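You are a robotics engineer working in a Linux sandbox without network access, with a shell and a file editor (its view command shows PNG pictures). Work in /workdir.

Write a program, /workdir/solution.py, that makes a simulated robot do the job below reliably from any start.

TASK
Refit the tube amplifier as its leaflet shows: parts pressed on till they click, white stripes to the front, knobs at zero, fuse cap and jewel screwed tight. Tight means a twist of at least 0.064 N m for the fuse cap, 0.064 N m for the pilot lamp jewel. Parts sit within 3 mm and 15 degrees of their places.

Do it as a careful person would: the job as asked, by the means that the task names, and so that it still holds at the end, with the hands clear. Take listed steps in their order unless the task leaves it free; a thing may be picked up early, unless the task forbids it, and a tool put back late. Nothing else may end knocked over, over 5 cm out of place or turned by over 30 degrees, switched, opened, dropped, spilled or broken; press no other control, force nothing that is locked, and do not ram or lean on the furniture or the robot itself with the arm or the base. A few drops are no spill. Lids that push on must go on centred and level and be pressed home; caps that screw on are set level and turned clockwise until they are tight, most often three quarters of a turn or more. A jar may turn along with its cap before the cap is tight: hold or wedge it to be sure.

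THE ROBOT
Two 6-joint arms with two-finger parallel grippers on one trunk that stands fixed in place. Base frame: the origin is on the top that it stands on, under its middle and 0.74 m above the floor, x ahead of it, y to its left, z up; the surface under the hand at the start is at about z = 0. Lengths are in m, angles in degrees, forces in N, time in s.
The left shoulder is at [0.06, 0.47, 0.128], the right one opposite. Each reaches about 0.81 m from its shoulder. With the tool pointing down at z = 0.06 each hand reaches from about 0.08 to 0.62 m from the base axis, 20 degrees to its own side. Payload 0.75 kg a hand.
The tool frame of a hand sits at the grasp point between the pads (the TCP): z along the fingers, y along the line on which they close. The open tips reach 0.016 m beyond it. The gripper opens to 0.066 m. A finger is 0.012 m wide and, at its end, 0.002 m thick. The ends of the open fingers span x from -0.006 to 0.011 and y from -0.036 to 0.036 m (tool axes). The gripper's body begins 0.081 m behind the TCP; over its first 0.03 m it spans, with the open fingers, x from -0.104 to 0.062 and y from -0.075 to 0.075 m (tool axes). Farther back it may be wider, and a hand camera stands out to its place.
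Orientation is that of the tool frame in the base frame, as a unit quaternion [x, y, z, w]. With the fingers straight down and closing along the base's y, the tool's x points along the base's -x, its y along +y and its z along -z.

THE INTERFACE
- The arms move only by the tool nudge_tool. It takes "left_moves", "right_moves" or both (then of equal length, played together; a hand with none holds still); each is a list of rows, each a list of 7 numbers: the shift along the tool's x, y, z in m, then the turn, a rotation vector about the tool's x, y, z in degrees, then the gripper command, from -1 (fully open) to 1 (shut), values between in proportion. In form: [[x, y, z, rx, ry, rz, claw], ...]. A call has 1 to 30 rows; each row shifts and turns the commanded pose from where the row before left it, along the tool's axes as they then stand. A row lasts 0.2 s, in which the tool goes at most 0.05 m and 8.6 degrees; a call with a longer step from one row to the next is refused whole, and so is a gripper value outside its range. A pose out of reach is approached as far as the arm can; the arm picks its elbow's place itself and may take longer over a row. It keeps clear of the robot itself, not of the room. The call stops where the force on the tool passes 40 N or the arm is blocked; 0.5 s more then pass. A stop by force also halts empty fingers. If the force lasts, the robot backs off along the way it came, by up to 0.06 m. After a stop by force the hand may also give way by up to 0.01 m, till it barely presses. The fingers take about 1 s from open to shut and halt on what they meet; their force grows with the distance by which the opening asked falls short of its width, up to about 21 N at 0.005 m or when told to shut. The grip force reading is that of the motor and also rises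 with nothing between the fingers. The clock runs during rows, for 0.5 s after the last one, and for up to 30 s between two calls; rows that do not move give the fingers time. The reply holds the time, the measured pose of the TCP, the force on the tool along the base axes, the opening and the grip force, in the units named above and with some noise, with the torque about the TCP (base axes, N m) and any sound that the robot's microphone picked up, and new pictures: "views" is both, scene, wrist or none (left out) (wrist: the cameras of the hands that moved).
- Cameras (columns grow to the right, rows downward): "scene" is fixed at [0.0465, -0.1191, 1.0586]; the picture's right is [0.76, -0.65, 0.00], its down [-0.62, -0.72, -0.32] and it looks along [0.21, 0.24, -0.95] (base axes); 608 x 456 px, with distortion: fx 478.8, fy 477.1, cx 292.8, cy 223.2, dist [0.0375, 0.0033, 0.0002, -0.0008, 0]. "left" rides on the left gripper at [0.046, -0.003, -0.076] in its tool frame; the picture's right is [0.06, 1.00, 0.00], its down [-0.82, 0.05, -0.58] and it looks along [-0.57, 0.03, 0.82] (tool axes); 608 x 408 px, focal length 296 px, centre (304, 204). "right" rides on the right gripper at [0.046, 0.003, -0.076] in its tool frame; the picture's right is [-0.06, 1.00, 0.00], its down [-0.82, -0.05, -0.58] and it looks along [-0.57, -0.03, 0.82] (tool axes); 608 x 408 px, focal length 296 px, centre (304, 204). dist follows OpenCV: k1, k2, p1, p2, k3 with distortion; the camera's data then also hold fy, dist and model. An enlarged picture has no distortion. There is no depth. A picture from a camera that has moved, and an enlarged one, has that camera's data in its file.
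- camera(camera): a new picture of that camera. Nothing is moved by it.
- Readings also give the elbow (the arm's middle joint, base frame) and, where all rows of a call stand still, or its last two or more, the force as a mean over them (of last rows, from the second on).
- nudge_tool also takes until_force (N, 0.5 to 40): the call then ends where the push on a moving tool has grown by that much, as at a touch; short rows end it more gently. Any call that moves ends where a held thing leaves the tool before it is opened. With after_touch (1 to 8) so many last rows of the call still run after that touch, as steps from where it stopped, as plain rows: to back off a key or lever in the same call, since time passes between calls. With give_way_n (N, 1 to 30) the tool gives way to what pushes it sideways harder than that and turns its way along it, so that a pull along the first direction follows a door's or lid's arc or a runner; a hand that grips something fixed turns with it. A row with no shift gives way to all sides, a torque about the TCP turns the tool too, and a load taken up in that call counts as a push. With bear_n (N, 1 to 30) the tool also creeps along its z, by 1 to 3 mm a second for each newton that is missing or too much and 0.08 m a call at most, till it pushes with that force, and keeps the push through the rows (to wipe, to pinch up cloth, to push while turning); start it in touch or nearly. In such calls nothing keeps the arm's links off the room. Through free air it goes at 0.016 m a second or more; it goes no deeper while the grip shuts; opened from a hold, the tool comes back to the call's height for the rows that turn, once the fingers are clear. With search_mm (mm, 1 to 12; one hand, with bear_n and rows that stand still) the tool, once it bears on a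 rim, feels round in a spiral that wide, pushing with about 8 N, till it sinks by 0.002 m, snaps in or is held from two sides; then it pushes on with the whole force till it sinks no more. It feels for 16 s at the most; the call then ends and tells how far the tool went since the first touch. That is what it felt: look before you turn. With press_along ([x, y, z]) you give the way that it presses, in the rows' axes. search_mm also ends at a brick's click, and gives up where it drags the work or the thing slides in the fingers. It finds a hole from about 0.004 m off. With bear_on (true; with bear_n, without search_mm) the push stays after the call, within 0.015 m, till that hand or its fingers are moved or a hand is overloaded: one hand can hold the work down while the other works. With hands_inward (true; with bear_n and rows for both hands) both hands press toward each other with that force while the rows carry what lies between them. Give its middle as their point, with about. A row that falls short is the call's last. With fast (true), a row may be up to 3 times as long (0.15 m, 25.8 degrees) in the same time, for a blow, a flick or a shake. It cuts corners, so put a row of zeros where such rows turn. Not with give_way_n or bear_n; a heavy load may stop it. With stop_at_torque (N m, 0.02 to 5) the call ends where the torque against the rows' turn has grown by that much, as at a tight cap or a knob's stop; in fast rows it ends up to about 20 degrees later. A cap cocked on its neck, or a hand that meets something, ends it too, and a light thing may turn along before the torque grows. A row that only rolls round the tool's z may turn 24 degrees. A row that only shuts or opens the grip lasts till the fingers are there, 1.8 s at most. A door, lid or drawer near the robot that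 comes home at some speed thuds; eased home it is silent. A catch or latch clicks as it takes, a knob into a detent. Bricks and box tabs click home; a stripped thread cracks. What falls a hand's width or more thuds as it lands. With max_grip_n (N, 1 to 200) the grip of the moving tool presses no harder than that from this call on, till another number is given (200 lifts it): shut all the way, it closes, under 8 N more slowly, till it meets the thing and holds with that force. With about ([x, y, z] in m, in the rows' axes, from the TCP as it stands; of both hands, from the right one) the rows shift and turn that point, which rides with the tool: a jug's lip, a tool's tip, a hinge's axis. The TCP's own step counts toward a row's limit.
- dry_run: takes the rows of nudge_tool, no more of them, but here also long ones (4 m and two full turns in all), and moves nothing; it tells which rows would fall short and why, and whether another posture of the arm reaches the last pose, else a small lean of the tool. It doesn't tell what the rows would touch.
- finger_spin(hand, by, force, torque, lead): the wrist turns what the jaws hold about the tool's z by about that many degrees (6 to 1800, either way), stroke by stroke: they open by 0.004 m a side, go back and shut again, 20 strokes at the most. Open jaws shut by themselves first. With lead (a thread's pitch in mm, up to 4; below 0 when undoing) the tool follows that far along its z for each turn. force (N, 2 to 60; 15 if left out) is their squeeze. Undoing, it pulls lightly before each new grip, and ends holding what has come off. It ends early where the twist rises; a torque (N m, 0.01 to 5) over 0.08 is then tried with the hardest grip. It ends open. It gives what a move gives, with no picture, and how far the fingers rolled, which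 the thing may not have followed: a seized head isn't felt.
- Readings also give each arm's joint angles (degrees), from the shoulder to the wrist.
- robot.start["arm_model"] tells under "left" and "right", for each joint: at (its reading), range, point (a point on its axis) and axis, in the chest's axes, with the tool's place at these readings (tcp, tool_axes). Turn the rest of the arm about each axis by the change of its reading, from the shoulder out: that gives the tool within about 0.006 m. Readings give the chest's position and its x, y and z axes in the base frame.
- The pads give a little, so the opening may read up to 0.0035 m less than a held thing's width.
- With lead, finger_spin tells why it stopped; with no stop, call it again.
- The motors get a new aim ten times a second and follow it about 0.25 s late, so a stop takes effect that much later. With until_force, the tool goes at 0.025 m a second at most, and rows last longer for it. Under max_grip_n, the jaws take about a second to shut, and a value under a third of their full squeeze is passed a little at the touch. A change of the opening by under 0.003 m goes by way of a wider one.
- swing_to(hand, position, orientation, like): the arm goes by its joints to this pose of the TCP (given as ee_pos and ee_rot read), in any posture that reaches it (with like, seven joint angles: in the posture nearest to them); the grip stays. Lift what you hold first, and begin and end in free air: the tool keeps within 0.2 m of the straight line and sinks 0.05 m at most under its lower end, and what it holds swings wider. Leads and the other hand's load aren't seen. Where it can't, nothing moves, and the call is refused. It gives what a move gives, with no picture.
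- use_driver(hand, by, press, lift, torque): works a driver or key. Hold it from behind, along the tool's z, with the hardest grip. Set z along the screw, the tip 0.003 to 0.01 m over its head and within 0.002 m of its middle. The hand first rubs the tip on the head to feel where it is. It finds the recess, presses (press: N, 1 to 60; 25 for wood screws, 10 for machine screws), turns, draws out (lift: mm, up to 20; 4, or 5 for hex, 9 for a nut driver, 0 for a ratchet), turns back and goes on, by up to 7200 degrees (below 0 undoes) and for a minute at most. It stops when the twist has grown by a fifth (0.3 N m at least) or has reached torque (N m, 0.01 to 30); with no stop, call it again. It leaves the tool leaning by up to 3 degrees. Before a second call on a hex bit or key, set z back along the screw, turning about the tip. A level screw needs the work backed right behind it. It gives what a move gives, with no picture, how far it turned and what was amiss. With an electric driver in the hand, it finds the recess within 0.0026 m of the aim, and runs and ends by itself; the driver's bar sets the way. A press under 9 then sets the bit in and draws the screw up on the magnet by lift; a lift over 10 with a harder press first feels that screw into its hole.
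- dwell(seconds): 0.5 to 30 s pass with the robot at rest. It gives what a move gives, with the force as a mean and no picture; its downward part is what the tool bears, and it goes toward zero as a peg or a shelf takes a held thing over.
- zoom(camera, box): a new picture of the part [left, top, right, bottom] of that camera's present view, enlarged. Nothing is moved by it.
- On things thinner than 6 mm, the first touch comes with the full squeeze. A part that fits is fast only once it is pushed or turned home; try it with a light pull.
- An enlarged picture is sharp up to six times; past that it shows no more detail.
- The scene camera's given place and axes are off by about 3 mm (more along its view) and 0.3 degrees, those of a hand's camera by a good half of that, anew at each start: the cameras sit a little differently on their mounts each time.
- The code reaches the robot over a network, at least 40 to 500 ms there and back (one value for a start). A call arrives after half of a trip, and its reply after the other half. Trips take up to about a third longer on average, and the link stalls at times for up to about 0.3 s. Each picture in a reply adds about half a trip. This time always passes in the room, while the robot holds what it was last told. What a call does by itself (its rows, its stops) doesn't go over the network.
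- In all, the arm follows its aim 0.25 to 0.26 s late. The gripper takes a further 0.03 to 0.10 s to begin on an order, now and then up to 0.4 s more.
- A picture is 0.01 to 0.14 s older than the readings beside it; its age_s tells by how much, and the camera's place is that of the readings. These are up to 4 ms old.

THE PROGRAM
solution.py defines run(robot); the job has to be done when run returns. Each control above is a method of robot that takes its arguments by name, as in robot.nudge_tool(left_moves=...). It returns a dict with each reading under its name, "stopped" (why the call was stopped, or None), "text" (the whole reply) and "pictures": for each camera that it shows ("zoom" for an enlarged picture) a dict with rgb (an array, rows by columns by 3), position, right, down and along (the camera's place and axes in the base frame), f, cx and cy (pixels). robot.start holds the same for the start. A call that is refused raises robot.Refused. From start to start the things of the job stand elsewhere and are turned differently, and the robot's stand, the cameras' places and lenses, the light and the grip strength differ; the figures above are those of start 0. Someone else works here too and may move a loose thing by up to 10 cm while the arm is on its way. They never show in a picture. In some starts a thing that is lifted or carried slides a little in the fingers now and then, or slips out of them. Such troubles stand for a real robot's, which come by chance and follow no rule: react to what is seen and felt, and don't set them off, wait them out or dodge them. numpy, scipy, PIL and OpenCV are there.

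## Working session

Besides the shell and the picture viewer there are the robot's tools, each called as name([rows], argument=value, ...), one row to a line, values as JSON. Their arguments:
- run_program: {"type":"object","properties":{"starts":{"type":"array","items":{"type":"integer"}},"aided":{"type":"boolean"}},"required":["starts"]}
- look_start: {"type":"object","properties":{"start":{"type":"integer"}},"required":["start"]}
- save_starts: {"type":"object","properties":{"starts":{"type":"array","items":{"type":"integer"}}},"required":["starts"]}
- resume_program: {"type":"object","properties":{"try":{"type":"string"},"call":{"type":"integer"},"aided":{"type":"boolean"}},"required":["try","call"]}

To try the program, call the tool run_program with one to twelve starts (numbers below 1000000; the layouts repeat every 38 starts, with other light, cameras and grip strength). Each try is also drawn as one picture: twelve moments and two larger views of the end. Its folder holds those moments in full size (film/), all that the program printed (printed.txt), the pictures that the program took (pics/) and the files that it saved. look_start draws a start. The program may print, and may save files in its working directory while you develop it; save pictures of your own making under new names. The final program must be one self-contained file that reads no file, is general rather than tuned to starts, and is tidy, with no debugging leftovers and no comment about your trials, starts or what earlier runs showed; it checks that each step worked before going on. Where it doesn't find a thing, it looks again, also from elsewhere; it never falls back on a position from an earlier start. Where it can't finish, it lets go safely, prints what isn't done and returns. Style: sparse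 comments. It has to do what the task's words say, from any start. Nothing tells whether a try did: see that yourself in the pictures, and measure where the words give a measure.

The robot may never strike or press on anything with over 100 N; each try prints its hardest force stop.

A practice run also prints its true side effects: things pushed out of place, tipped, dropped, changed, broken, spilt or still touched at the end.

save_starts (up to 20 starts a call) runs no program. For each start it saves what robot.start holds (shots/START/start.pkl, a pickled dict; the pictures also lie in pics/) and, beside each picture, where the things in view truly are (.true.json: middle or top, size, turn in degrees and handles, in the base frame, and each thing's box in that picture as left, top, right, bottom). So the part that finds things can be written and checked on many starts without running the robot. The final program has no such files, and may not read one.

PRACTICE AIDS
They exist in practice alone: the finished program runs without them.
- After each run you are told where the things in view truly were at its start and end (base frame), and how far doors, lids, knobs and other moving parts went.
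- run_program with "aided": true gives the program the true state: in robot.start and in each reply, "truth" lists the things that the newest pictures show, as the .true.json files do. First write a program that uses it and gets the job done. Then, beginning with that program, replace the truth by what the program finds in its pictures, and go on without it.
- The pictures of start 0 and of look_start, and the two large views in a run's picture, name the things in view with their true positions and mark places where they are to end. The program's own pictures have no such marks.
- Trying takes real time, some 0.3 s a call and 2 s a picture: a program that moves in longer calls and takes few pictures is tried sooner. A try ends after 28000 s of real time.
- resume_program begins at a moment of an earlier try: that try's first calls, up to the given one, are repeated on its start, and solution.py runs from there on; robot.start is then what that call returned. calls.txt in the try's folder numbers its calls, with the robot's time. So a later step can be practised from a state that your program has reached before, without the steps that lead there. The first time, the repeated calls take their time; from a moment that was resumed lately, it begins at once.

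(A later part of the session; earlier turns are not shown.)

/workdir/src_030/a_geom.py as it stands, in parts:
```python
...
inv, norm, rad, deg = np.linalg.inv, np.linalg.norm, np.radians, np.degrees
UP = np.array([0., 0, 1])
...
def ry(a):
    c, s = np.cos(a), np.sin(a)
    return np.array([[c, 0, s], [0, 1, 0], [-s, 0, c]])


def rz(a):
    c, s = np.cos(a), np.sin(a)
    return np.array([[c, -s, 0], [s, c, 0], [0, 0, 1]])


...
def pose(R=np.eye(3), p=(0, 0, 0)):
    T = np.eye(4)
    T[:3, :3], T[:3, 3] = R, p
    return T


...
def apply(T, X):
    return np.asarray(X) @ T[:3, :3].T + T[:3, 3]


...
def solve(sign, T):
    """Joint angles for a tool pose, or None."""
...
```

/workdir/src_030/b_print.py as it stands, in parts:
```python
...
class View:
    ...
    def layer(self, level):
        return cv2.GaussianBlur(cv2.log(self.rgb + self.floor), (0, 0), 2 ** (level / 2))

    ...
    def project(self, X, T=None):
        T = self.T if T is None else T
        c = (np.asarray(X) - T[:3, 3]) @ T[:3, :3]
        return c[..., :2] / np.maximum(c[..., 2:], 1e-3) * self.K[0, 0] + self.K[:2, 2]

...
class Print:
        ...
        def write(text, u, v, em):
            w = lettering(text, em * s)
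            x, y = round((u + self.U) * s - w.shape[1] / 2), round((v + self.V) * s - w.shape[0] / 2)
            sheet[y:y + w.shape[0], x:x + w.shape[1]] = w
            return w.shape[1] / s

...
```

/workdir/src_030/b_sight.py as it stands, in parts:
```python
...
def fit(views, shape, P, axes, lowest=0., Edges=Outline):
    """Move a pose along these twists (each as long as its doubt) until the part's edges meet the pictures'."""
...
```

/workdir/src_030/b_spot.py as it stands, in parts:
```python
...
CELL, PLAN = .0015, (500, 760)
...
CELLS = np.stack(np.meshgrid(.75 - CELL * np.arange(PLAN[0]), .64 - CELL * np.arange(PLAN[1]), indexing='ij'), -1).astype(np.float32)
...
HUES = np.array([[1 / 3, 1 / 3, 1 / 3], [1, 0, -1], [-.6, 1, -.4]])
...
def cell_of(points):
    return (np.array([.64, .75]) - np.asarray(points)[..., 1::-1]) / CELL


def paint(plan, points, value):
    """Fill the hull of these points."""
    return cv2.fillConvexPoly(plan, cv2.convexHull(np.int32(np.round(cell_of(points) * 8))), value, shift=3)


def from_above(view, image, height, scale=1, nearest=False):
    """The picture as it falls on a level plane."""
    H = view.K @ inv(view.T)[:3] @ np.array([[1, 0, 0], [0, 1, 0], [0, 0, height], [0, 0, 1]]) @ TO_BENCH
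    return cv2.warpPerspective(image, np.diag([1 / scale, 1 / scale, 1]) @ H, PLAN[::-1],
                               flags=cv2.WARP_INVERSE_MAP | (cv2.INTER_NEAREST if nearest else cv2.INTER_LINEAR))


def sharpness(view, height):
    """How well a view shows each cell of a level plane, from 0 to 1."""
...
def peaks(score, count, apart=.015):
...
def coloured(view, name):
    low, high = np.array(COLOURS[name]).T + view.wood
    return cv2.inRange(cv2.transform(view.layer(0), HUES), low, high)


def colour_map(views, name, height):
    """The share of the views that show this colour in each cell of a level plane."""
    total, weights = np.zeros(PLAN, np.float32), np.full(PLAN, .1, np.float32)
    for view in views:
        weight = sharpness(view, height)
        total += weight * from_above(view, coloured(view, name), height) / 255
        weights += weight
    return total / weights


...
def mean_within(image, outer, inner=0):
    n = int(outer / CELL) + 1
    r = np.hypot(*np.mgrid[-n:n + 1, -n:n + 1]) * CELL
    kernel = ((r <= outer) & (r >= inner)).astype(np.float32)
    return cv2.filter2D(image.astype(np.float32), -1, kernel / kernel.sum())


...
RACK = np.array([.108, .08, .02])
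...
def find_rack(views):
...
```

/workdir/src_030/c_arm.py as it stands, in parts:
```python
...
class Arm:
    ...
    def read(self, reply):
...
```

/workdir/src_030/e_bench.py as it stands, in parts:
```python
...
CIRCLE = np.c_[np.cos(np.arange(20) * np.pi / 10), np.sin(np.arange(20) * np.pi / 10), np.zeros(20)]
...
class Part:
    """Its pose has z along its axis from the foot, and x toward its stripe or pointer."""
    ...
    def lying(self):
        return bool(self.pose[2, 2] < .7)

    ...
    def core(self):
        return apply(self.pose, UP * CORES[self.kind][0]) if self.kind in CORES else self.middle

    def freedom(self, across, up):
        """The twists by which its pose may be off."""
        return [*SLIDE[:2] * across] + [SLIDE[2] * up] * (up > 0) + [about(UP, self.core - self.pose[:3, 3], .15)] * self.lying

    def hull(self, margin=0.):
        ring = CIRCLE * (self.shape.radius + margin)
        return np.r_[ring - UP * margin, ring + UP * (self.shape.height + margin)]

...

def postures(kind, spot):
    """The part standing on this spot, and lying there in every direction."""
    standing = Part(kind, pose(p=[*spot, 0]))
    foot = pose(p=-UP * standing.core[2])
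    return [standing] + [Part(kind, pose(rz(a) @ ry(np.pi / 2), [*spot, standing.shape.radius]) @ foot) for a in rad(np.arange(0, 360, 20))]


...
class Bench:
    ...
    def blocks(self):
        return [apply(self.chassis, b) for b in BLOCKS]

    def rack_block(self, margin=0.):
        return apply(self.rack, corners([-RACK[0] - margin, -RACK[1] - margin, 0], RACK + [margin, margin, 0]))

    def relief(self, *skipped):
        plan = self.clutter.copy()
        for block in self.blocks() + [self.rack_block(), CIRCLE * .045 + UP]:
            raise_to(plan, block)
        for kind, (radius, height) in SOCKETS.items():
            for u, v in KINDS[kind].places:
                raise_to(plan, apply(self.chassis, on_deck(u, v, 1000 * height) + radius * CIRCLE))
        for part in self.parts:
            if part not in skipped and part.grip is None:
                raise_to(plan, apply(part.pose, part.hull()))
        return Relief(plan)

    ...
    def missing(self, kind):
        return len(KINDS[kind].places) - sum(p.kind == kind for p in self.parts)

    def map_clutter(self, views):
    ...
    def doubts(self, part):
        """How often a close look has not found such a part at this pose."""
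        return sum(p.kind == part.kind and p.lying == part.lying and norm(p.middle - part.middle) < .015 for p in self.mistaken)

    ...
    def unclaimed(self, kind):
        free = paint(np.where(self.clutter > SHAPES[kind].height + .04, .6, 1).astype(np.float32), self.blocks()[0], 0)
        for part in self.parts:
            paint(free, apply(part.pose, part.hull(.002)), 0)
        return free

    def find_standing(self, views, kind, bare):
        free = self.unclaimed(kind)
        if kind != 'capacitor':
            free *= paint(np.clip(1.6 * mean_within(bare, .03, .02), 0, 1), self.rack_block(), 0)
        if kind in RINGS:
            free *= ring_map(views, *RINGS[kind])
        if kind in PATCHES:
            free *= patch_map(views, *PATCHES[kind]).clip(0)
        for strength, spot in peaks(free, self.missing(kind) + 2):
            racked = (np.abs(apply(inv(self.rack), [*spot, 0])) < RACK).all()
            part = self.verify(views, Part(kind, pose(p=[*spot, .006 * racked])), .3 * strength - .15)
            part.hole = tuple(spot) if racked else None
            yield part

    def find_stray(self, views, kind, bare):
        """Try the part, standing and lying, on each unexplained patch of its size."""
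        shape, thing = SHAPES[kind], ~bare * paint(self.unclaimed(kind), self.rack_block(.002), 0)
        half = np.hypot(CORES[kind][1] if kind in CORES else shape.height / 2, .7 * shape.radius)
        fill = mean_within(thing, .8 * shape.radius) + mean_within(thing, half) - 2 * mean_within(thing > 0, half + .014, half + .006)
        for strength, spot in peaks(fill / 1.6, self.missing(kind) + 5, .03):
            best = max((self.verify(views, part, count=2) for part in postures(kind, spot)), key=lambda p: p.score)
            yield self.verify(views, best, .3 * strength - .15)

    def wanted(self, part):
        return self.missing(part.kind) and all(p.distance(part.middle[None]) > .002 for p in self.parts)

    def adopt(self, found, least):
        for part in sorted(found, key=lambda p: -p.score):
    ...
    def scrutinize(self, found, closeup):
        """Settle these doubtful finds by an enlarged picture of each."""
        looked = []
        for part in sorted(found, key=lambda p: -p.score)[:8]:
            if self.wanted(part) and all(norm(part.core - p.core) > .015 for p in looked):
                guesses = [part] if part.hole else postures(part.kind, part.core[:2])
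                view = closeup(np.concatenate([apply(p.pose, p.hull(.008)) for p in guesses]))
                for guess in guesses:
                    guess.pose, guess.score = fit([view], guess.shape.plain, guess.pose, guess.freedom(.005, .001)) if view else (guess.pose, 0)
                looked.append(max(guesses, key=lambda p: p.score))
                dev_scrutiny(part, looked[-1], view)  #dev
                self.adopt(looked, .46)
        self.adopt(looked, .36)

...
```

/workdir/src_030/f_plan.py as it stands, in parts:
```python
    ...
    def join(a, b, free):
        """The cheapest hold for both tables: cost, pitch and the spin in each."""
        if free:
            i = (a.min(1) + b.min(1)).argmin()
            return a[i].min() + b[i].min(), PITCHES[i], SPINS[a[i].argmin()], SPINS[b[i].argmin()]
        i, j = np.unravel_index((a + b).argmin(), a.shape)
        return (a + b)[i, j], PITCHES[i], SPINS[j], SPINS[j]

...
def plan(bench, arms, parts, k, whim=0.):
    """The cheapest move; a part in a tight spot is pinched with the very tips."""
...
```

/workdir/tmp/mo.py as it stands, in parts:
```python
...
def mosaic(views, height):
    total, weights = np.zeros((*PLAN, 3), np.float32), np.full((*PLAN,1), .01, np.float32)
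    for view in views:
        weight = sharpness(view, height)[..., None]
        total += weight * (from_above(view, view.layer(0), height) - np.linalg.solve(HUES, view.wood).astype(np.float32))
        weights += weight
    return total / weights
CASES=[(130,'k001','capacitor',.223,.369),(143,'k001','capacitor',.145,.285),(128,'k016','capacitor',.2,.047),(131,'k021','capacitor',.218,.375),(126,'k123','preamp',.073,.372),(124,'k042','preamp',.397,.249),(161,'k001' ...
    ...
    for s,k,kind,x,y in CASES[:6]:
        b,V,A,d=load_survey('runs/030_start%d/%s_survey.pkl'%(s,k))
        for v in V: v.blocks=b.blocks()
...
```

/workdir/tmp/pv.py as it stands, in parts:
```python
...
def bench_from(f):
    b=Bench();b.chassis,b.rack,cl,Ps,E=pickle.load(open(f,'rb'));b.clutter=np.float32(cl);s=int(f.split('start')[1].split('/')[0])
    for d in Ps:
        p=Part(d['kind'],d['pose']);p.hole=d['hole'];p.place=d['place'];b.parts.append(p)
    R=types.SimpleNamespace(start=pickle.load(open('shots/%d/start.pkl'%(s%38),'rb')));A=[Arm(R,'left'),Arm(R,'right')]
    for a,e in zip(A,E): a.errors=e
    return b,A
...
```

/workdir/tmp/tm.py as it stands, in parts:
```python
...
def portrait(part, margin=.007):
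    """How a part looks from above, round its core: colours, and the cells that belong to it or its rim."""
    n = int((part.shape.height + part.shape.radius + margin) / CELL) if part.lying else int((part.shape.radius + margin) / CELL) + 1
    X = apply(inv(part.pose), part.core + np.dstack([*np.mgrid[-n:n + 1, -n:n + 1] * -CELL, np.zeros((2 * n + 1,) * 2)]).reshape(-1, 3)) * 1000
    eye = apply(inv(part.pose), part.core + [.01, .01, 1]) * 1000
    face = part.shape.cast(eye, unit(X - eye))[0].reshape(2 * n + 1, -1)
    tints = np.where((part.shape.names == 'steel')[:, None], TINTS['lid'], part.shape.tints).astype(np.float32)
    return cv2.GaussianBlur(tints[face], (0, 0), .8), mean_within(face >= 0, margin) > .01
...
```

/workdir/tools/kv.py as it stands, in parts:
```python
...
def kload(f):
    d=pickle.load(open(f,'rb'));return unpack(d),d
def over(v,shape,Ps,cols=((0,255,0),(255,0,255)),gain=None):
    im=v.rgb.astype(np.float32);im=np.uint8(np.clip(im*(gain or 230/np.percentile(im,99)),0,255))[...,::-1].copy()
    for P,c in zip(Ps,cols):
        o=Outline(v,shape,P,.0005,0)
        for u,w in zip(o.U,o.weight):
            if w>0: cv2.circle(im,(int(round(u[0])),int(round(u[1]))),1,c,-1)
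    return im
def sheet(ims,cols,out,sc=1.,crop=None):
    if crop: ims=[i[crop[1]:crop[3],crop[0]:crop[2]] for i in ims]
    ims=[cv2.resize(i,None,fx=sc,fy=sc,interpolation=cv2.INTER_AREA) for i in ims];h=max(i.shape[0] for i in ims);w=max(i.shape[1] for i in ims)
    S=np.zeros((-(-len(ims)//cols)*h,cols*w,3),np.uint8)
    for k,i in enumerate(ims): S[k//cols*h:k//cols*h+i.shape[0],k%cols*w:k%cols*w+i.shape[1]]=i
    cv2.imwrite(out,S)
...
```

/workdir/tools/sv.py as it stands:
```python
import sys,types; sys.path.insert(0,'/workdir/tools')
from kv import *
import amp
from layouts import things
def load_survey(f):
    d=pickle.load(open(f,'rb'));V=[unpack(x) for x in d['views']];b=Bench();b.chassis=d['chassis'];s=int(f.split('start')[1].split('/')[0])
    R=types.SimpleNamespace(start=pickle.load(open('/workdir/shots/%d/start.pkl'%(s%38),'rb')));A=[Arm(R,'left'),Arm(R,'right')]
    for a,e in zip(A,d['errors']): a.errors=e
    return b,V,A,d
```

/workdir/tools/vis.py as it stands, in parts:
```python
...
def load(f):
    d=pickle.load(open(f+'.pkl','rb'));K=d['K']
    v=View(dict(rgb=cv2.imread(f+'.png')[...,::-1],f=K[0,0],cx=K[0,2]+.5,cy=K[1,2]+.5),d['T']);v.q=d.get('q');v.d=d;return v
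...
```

View /workdir/tmp/a.png

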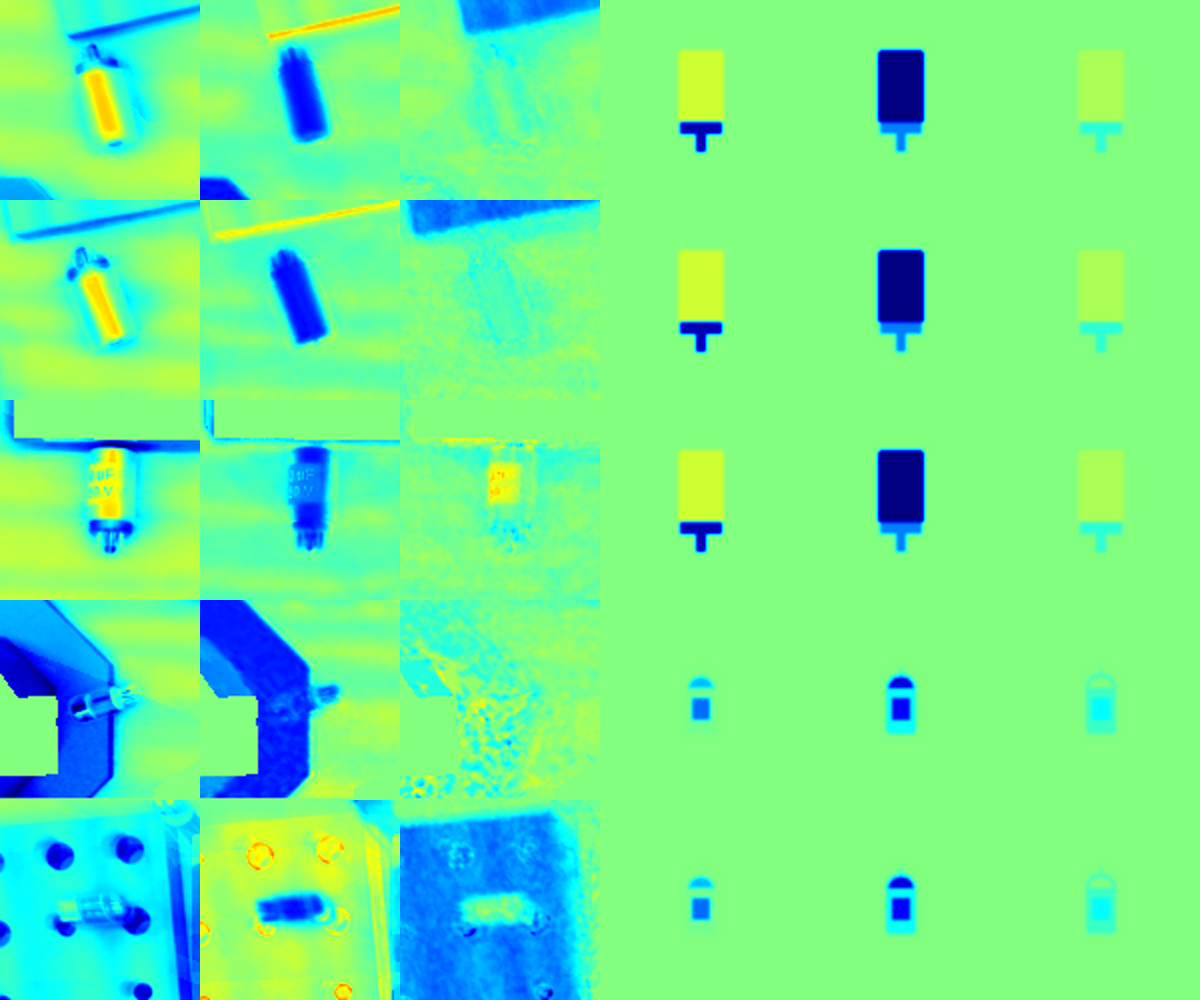

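```bash
cd /workdir && cat > tmp/tm3.py <<'E'
import sys; sys.path.insert(0,'/workdir/tmp')
from tm import *
MOS=pickle.load(open('tmp/mos.pkl','rb'))
def likeness(plan, part, W, margin, zero):
    colours, inside = portrait(part, margin)
    colours=colours@W.T
    mean = np.float32(inside / inside.sum())
    colours = (colours - zero*colours[inside].mean(0)) * inside[..., None]
    shared = sum(cv2.filter2D(plan[..., c], -1, colours[..., c] * mean) for c in range(plan.shape[2]))
    spread = cv2.filter2D((plan * plan).sum(-1), -1, mean) - zero*(cv2.filter2D(plan, -1, mean) ** 2).sum(-1)
    own = (colours[inside] ** 2).sum(-1).mean()
    return shared / np.sqrt(own*(spread+.15*own))
for wb,margin,zero in ((.1,.007,1),(.2,.007,1),(.2,.012,1),(.2,.012,0)):
    W=np.float32(HUES[:2]*[[wb],[1]]);print(wb,margin,zero)
    for s,k,kind,x,y in CASES:
        if s==131: continue
        m=MOS[s]@W.T;G=postures(kind,[0,0])[1:]
        M=np.array([likeness(m,g,W,margin,zero) for g in G]);best=M.max(0)
        print('  ',s,kind,(x,y),' '.join('%.2f(%.0f,%.0f;%d)'%(v,*p*1000,20*M[:,int(round(cell_of(p)[1])),int(round(cell_of(p)[0]))].argmax()) for v,p in peaks(best,4,.03)))
E
python tmp/tm3.py; grep -h "===== bulb" runs/030_start161/dev.txt runs/030_start163/dev.txt | head -5
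```

```text
0.1 0.007 1
   130 capacitor (0.223, 0.369) 0.76(472,-384;320) 0.67(234,371;200) 0.61(496,-404;140) 0.58(233,-287;280)
   143 capacitor (0.145, 0.285) 0.73(488,-443;140) 0.64(486,-489;280) 0.64(153,290;200) 0.61(463,-424;320)
   128 capacitor (0.2, 0.047) 0.72(471,-482;320) 0.58(231,-387;280) 0.58(142,581;20) 0.56(407,-387;260)
   126 preamp (0.073, 0.372) 0.73(470,-384;100) 0.72(506,-404;120) 0.68(492,-456;140) 0.61(419,-170;40)
   124 preamp (0.397, 0.249) 0.75(391,259;100) 0.65(465,125;220) 0.64(570,-467;160) 0.64(197,-221;80)
   161 bulb (0, 0) 0.73(330,403;20) 0.68(429,-197;180) 0.66(480,-374;40) 0.65(624,-365;60)
   163 bulb (0, 0) 0.69(481,-368;100) 0.65(477,-320;180) 0.65(264,268;140) 0.62(510,-101;180)
0.2 0.007 1
   130 capacitor (0.223, 0.369) 0.73(472,-384;320) 0.65(234,371;200) 0.57(496,-404;140) 0.56(567,-419;0)
   143 capacitor (0.145, 0.285) 0.70(474,-433;320) 0.63(153,290;200) 0.61(489,-491;260) 0.54(570,-472;340)
   128 capacitor (0.2, 0.047) 0.70(471,-482;320) 0.54(223,41;180) 0.54(231,-387;280) 0.53(141,581;20)
   126 preamp (0.073, 0.372) 0.71(470,-384;100) 0.71(506,-404;120) 0.66(492,-456;140) 0.59(417,-170;60)
   124 preamp (0.397, 0.249) 0.69(391,261;100) 0.62(465,125;220) 0.61(396,-268;180) 0.61(570,-467;160)
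   161 bulb (0, 0) 0.72(330,401;280) 0.68(429,-197;180) 0.66(475,-374;140) 0.64(624,-365;60)
   163 bulb (0, 0) 0.69(481,-368;100) 0.65(477,-320;180) 0.64(264,268;140) 0.61(510,-101;180)
0.2 0.012 1
   130 capacitor (0.223, 0.369) 0.75(488,-396;140) 0.68(234,371;200) 0.63(463,-377;320) 0.54(568,-417;0)
   143 capacitor (0.145, 0.285) 0.72(488,-443;140) 0.66(153,290;200) 0.63(489,-493;260) 0.60(463,-424;320)
   128 capacitor (0.2, 0.047) 0.69(471,-482;320) 0.56(203,41;0) 0.54(87,-384;320) 0.53(739,-400;0)
   126 preamp (0.073, 0.372) 0.71(470,-383;80) 0.71(507,-405;120) 0.67(492,-456;140) 0.61(417,-170;60)
   124 preamp (0.397, 0.249) 0.72(391,255;280) 0.66(465,125;220) 0.64(396,-268;180) 0.62(470,196;40)
   161 bulb (0, 0) 0.72(330,401;300) 0.64(429,-197;180) 0.62(475,-374;160) 0.59(626,-366;60)
   163 bulb (0, 0) 0.65(480,-368;120) 0.63(264,268;140) 0.57(477,-320;180) 0.57(703,-122;140)
0.2 0.012 0
   130 capacitor (0.223, 0.369) 0.86(488,-396;140) 0.78(463,-377;320) 0.76(568,-419;0) 0.75(234,373;200)
   143 capacitor (0.145, 0.285) 0.84(488,-443;140) 0.80(489,-493;260) 0.76(463,-424;320) 0.76(153,290;200)
   128 capacitor (0.2, 0.047) 0.82(471,-489;280) 0.75(739,-400;0) 0.73(141,503;280) 0.72(146,581;20)
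   126 preamp (0.073, 0.372) 0.80(470,-383;80) 0.79(507,-405;120) 0.77(491,-455;140) 0.70(27,23;100)
   124 preamp (0.397, 0.249) 0.76(391,255;280) 0.73(465,125;220) 0.73(3,507;80) 0.71(197,-221;80)
   161 bulb (0, 0) 0.71(330,403;20) 0.61(475,-374;160) 0.60(429,-197;180) 0.56(472,-326;180)
   163 bulb (0, 0) 0.63(264,268;140) 0.63(479,-370;180) 0.57(477,-320;180) 0.56(512,-104;180)
===== bulb 0 left cost 21.6 pitch -40 [0.33 0.4  0.01]  lying t 812
```

```bash
cd /workdir && python - <<'E'
import re
p='src/b_spot.py';s=open(p).read()
s=s.replace('''def colour_map(views, name, height):
    """The share of the views that show this colour in each cell of a level plane."""
    total, weights = np.zeros(PLAN, np.float32), np.full(PLAN, .1, np.float32)
    for view in views:
        weight = sharpness(view, height)
        total += weight * from_above(view, coloured(view, name), height) / 255
        weights += weight
    return total / weights
''','''def mosaic(views, feature, height):
    """The mean over the views of a feature of their pixels, in each cell of a level plane."""
    total, weights = np.zeros(PLAN, np.float32), np.full(PLAN, .1, np.float32)
    for view in views:
        weight = sharpness(view, height)
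        total += weight * from_above(view, feature(view), height)
        weights += weight
    return total / weights


def colour_map(views, name, height):
    return mosaic(views, lambda view: coloured(view, name), height) / 255


def greyness(view):
    return np.clip((view.wood[1] - .06 - cv2.transform(view.layer(0), HUES[1:2])) / .2, 0, 1).astype(np.float32)


def standing_out(image, points):
    """How much brighter a map is within the hull of these points, set about each cell, than round it."""
    n, middle = 60, PLAN[0] // 2
    inside = paint(np.zeros(PLAN, np.float32), points[:, :2] + CELLS[middle, middle], 1)[middle - n:middle + n + 1, middle - n:middle + n + 1]
    rim = np.float32(mean_within(inside, .011) > .001) - (mean_within(inside, .002) > .001)
    return cv2.filter2D(image, -1, inside / inside.sum() - 1.3 * rim / rim.sum())
''')
open(p,'w').write(s)
p='src/e_bench.py';s=open(p).read()
a=s.index('    def find_stray');b=s.index('    def wanted')
s=s[:a]+'''    def find_stray(self, views, kind, bare):
        """The part on each unexplained patch that has its outline, standing or lying, on the bench or the rack."""
        standing, *lying = postures(kind, np.zeros(3))
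        racked, free = paint(np.zeros(PLAN, np.float32), self.rack_block(), 1), self.unclaimed(kind)
        grey = np.where(racked, *(mosaic(views, greyness, floor + standing.shape.radius) for floor in (RACK[2], 0)))
        scores = [standing_out(grey * (free > 0), apply(p.pose, p.hull(-.001))) for p in lying[:len(lying) // 2]]
        scores.append(standing_out(~bare * (free > 0) * (1 - racked), standing.hull(-.001)))
        for score, spot in peaks(np.max(scores, 0) * free, self.missing(kind) + 4, .03):
            part = postures(kind, [*spot, RACK[2] * self.racked(spot)])[1]
            part.score = score - .15 * self.doubts(part)
            yield part

'''+s[b:]
s=s.replace('''def postures(kind, spot):
    """The part standing on this spot, and lying there in every direction."""
    standing = Part(kind, pose(p=[*spot, 0]))
    foot = pose(p=-UP * standing.core[2])
    return [standing] + [Part(kind, pose(rz(a) @ ry(np.pi / 2), [*spot, standing.shape.radius]) @ foot) for a in rad(np.arange(0, 360, 20))]
''','''def postures(kind, spot):
    """The part standing on this spot, and lying there in every direction."""
    standing = Part(kind, pose(p=spot))
    axis, foot = spot + UP * standing.shape.radius, pose(p=spot - standing.core)
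    return [standing] + [Part(kind, pose(rz(a) @ ry(np.pi / 2), axis) @ foot) for a in rad(np.arange(0, 360, 20))]
''')
s=s.replace('''    def relief(self, *skipped):''','''    def racked(self, spot):
        return (np.abs(apply(inv(self.rack), [*spot[:2], 0])) < RACK).all()

    def relief(self, *skipped):''')
s=s.replace('''            racked = (np.abs(apply(inv(self.rack), [*spot, 0])) < RACK).all()
''','''            racked = self.racked(spot)
''')
s=s.replace('''postures(part.kind, part.core[:2])''','''postures(part.kind, [*part.core[:2], RACK[2] * self.racked(part.core)])''')
open(p,'w').write(s)
E
sh tools/mk.sh; cat > tmp/tm4.py <<'E'
import sys; sys.path.insert(0,'/workdir/tmp')
from mo import *
from pv import bench_from
from kv import *
for s,k,kind,x,y in CASES[:6]:
    if s==131: continue
    f='runs/030_start%d/%s_survey.pkl'%(s,k);b,V,A,d=load_survey(f)
    for v in V: v.blocks=b.blocks()
    b2,_=bench_from(f.replace('survey','bench')) if os.path.exists(f.replace('survey','bench')) else bench_from([g for g in sorted(glob.glob('runs/030_start%d/*bench.pkl'%s)) if g>f][0])
    b.rack=b2.rack;bare=b.map_clutter(V);b.parts=[p for p in b2.parts if not(p.kind==kind and norm(p.middle[:2]-[x,y])<.05)];t0=time.time()
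    print(s,kind,(x,y),b.missing(kind),' '.join('%.2f(%.0f,%.0f)'%(p.score,*p.core[:2]*1000) for p in b.find_stray(V,kind,bare)),'%.1fs'%(time.time()-t0))
E
python tmp/tm4.py;  grep -h "scrutiny" runs/030_start130/dev.txt runs/030_start143/dev.txt runs/030_start128/dev.txt | head -30; ls runs/030_start1{30,43,28,24}/ | grep scrut | tr '\n' ' '
```

```text
130 capacitor (0.223, 0.369) 1 0.74(481,-335) 0.73(483,-442) 0.66(229,370) 0.59(484,-280) 0.59(2,65) 1.6s
143 capacitor (0.145, 0.285) 1 0.71(483,-383) 0.66(150,289) 0.61(486,-327) 0.59(2,68) 0.46(496,-498) 1.5s
128 capacitor (0.2, 0.047) 1 0.71(479,-433) 0.67(480,-383) 0.62(207,43) 0.44(2,94) 0.44(237,45) 1.1s
126 preamp (0.073, 0.372) 1 0.68(510,-475) 0.67(440,47) 0.66(484,-449) 0.58(479,-331) 0.50(161,1) 1.1s
124 preamp (0.397, 0.249) 1 0.68(391,257) 0.57(491,-379) 0.55(296,187) 0.53(481,-322) 0.43(57,-196) 1.0s
scrutiny capacitor [552.28 324.99] was 0.21 lying now 0.25 lying [ 5.15 -7.72]
scrutiny capacitor [208.51 365.94] was 0.21 lying now 0.28 lying [-1.78 -0.21]
scrutiny capacitor [ 397.3  -308.79] was 0.18 lying now 0.18 lying [1.59 1.46]
scrutiny capacitor [ 494.59 -398.9 ] was 0.18 lying now 0.15 lying [-6.45  4.68]
scrutiny capacitor [570.58 -46.46] was 0.17 lying now 0.23 lying [ 8.1  -8.44]
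scrutiny capacitor [ 585.5  -226.08] was 0.03 lying now 0.21 lying [-6.59 -1.75]
scrutiny bulb [495.74 175.26] was 0.67  now 0.68  [-0.53 -0.33]
scrutiny capacitor [553.13 324.9 ] was 0.19 lying now 0.24 lying [ 4.77 -7.41]
scrutiny capacitor [ 489.72 -403.08] was 0.19 lying now 0.15 lying [ 8.69 -2.34]
scrutiny capacitor [571.89 -31.29] was 0.18 lying now 0.18 lying [-7.12  7.74]
scrutiny capacitor [ 406.16 -293.2 ] was 0.16 lying now 0.25 lying [-1.44  2.82]
scrutiny capacitor [248.52 373.04] was 0.15 lying now 0.21 lying [10.7   4.89]
scrutiny capacitor [ 576.34 -235.72] was 0.04 lying now 0.19 lying [2.47 6.88]
scrutiny capacitor [ 483.31 -396.27] was 0.30 lying now 0.16 lying [8.53 7.91]
scrutiny capacitor [ 393.65 -295.83] was 0.23 lying now 0.18 lying [9.63 6.99]
scrutiny capacitor [551.77 324.69] was 0.22 lying now 0.21 lying [5.73 1.92]
scrutiny capacitor [570.88 -46.62] was 0.18 lying now 0.22 lying [ 2.81 -9.44]
scrutiny capacitor [ 481.74 -468.42] was 0.18 lying now 0.12 lying [1.28 1.88]
scrutiny capacitor [233.77 377.45] was 0.16 lying now 0.45 lying [-5.64 -9.42]
scrutiny capacitor [227.9  368.06] was 0.45 lying now 0.46 lying [-0.01  0.08]
scrutiny capacitor [ 483.71 -446.61] was 0.34 lying now 0.14 lying [6.59 4.96]
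scrutiny capacitor [ 395.71 -345.18] was 0.24 lying now 0.19 lying [-3.89  6.94]
scrutiny capacitor [ 490.85 -500.92] was 0.23 lying now 0.16 lying [-7.35  9.76]
scrutiny capacitor [ 522.93 -145.35] was 0.22 lying now 0.24 lying [-7.    0.48]
scrutiny capacitor [ 584.52 -273.1 ] was 0.00 lying now 0.18 lying [-4.95 -1.26]
scrutiny capacitor [  3.  254.5] was 0.00  now 0.06 lying [-5.5  -1.41]
scrutiny bulb [203.92 199.33] was 0.49  now 0.58 lying [-1.4 -0.6]
scrutiny capacitor [ 489.15 -451.88] was 0.30 lying now 0.17 lying [11.09 -4.54]
scrutiny capacitor [ 504.32 -483.01] was 0.22 lying now 0.12 lying [ 0.72 -5.05]
scrutiny capacitor [130.11 281.17] was 0.21 lying now 0.32 lying [ 0.58 -0.16]
k002_scrut_bulb.pkl k027_scrut_preamp.pkl k028_scrut_preamp.pkl k029_scrut_preamp.pkl k030_scrut_preamp.pkl k031_scrut_preamp.pkl k032_scrut_preamp.pkl k043_scrut_preamp.pkl k044_scrut_preamp.pkl k045_scrut_preamp.pkl k046_scrut_preamp.pkl k047_scrut_preamp.pkl k048_scrut_preamp.pkl k002_scrut_bulb.pkl k017_scrut_capacitor.pkl k018_scrut_capacitor.pkl k019_scrut_capacitor.pkl k020_scrut_capacitor.pkl k021_scrut_capacitor.pkl k022_scrut_capacitor.pkl k023_scrut_bulb.pkl k031_scrut_capacitor.pkl k032_scrut_bulb.pkl k036_scrut_capacitor.pkl k037_scrut_bulb.pkl k041_scrut_capacitor.pkl k042_scrut_bulb.pkl k002_scrut_capacitor.pkl k003_scrut_capacitor.pkl k004_scrut_capacitor.pkl k005_scrut_capacitor.pkl k006_scrut_capacitor.pkl k007_scrut_capacitor.pkl k008_scrut_bulb.pkl k023_scrut_capacitor.pkl k024_scrut_capacitor.pkl k025_scrut_capacitor.pkl k026_scrut_capacitor.pkl k027_scrut_capacitor.pkl k028_scrut_capacitor.pkl k030_scrut_capacitor.pkl k031_scrut_capacitor.pkl k032_scrut_capacitor.pkl k033_scrut_capacitor.pkl k034_scrut_capacitor.pkl k035_scrut_capacitor.pkl k039_scrut_capacitor.pkl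 k002_scrut_capacitor.pkl k003_scrut_capacitor.pkl k004_scrut_capacitor.pkl k005_scrut_capacitor.pkl k006_scrut_capacitor.pkl k007_scrut_capacitor.pkl k008_scrut_bulb.pkl k025_scrut_capacitor.pkl k026_scrut_capacitor.pkl k027_scrut_capacitor.pkl k028_scrut_capacitor.pkl k029_scrut_capacitor.pkl k030_scrut_bulb.pkl 
```

```bash
cd /workdir && cat > tmp/tm5.py <<'E'
import sys; sys.path.insert(0,'/workdir/tmp')
from sv import *
f='runs/030_start130/k001_survey.pkl';b,V,A,d=load_survey(f)
for v in V: v.blocks=b.blocks()
b.rack=find_rack(V);bare=b.map_clutter(V)
g=mosaic(V,greyness,.017);col=np.dstack([mosaic(V,lambda v:v.layer(0)[...,c]-np.float32(np.linalg.solve(HUES,v.wood)[c]),.017) for c in range(3)])
sheet([np.uint8(np.clip(np.exp(col)*[170,130,90],0,255))[...,::-1],np.uint8(np.dstack([g*255,g*255,np.clip(b.clutter/.12,0,1)*255]))],2,'tmp/a.png',.9)
E
python tmp/tm5.py
```

```text
Traceback (most recent call last):
  File "/workdir/tmp/tm5.py", line 2, in <module>
    from sv import *
ModuleNotFoundError: No module named 'sv'
```

View /workdir/tmp/a.png

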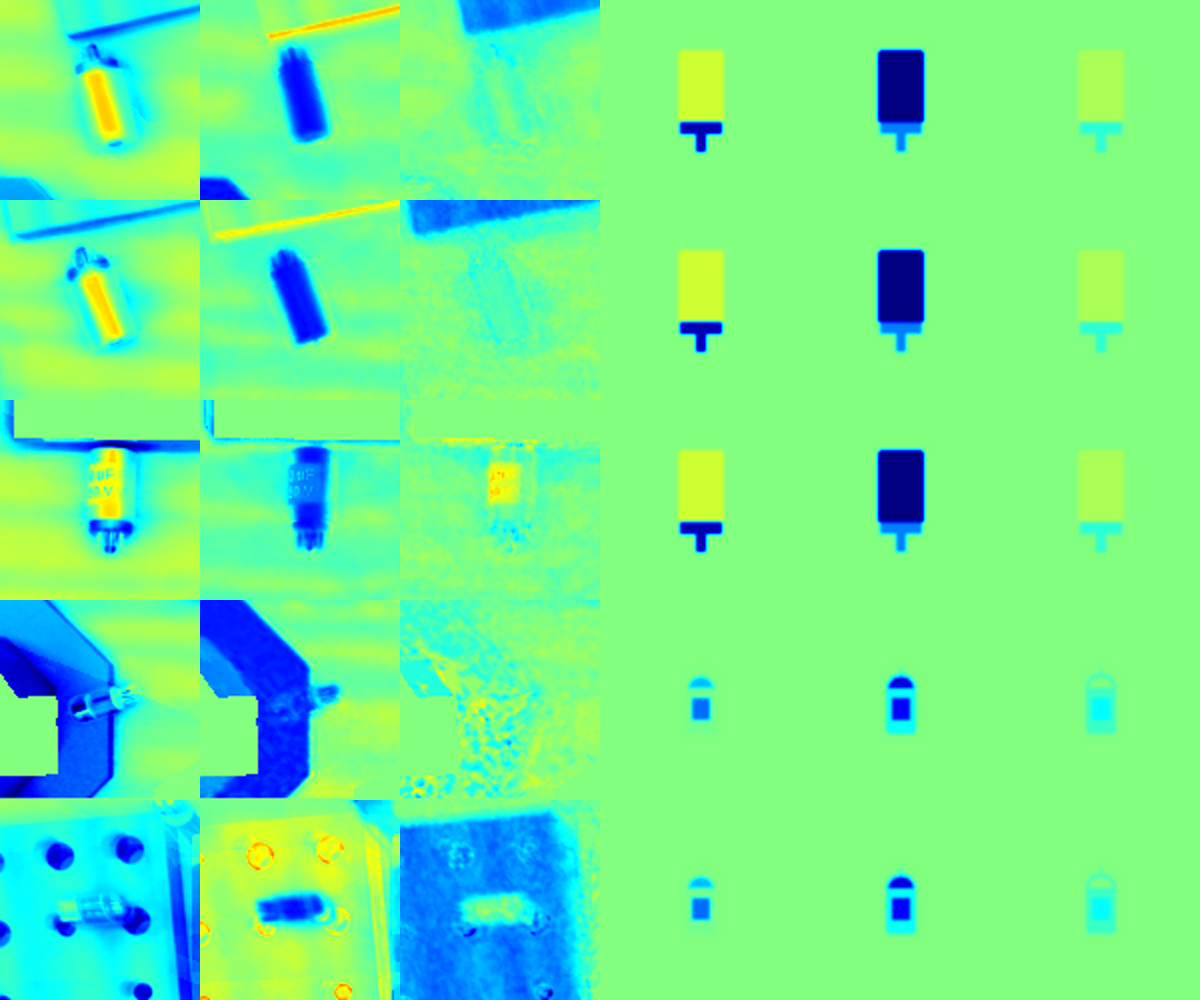

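```bash
cd /workdir && sed -i "s#/workdir/tmp#/workdir/tools#" tmp/tm5.py && python tmp/tm5.py && echo ok
```

```text
ok
```

View /workdir/tmp/a.png

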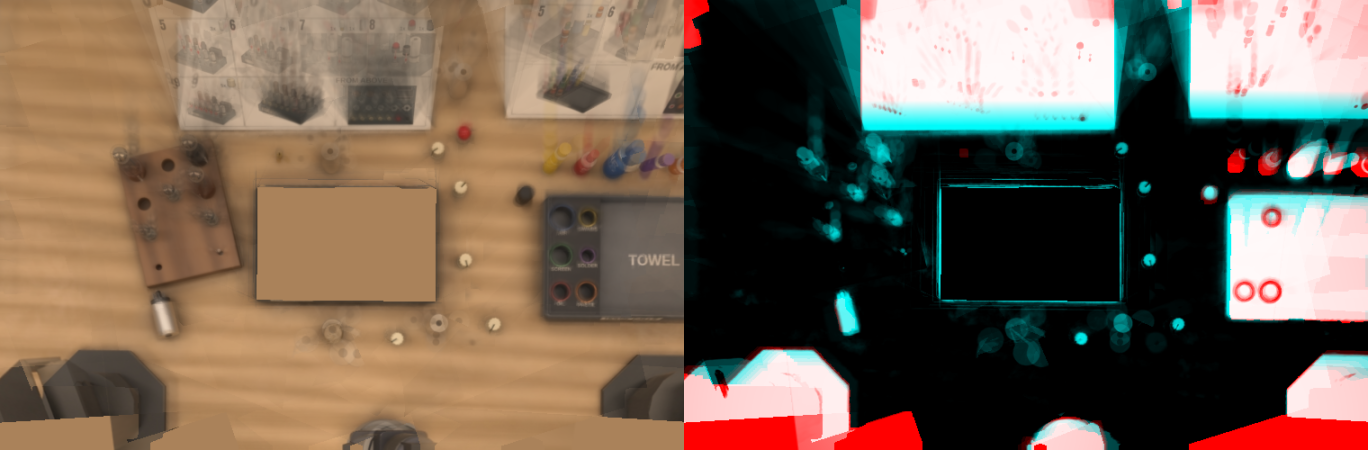

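```bash
cd /workdir && cat > tmp/tm6.py <<'E'
import sys; sys.path.insert(0,'/workdir/tools')
from kv import *
ims=[]
for s,kind,spot in ((130,'capacitor',(.229,.370,0)),(143,'capacitor',(.150,.289,0)),(128,'capacitor',(.207,.043,0)),(124,'preamp',(.391,.257,.02))):
    n=0
    for f in sorted(glob.glob('runs/030_start%d/*scrut_%s.pkl'%(s,kind))):
        v,d=kload(f);G=postures(kind,np.array(spot))
        if not v.inside(v.project(np.array(spot)+.04*CIRCLE)).all() or n>1: continue
        n+=1
        for g in G: g.pose,g.score=fit([v],g.shape.plain,g.pose,g.freedom(.005,.001))
        G.sort(key=lambda g:-g.score)
        print(f[5:],' '.join('%.2f(%.0f,%.0f;%s)'%(g.score,*g.core[:2]*1000,'%.0f'%deg(np.arctan2(g.pose[1,2],g.pose[0,2])) if g.lying else 'up') for g in G[:5]))
        ims.append(over(v,G[0].shape,[G[0].pose]))
sheet(ims,3,'tmp/a.png',.75)
E
python tmp/tm6.py
```

```text
030_start130/k003_scrut_capacitor.pkl 0.47(228,368;-166) 0.47(228,368;-166) 0.24(225,374;-150) 0.23(223,373;180) 0.19(227,380;110)
030_start130/k035_scrut_capacitor.pkl 0.44(228,368;-166) 0.44(228,368;-166) 0.24(231,368;-79) 0.23(226,369;-147) 0.22(227,379;106)
030_start143/k027_scrut_capacitor.pkl 0.49(150,288;-159) 0.48(150,288;-159) 0.26(148,294;-150) 0.18(144,284;171) 0.17(140,294;20)
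030_start143/k029_scrut_capacitor.pkl 0.47(150,289;-159) 0.47(150,289;-159) 0.22(148,293;-143) 0.21(144,282;172) 0.17(150,298;113)
030_start128/k017_scrut_capacitor.pkl 0.52(200,40;-2) 0.52(200,40;-2) 0.26(203,47;88) 0.26(203,47;88) 0.21(198,42;5)
030_start128/k031_scrut_capacitor.pkl 0.52(200,40;-2) 0.52(200,40;-2) 0.31(204,46;88) 0.28(204,46;88) 0.24(198,42;6)
```

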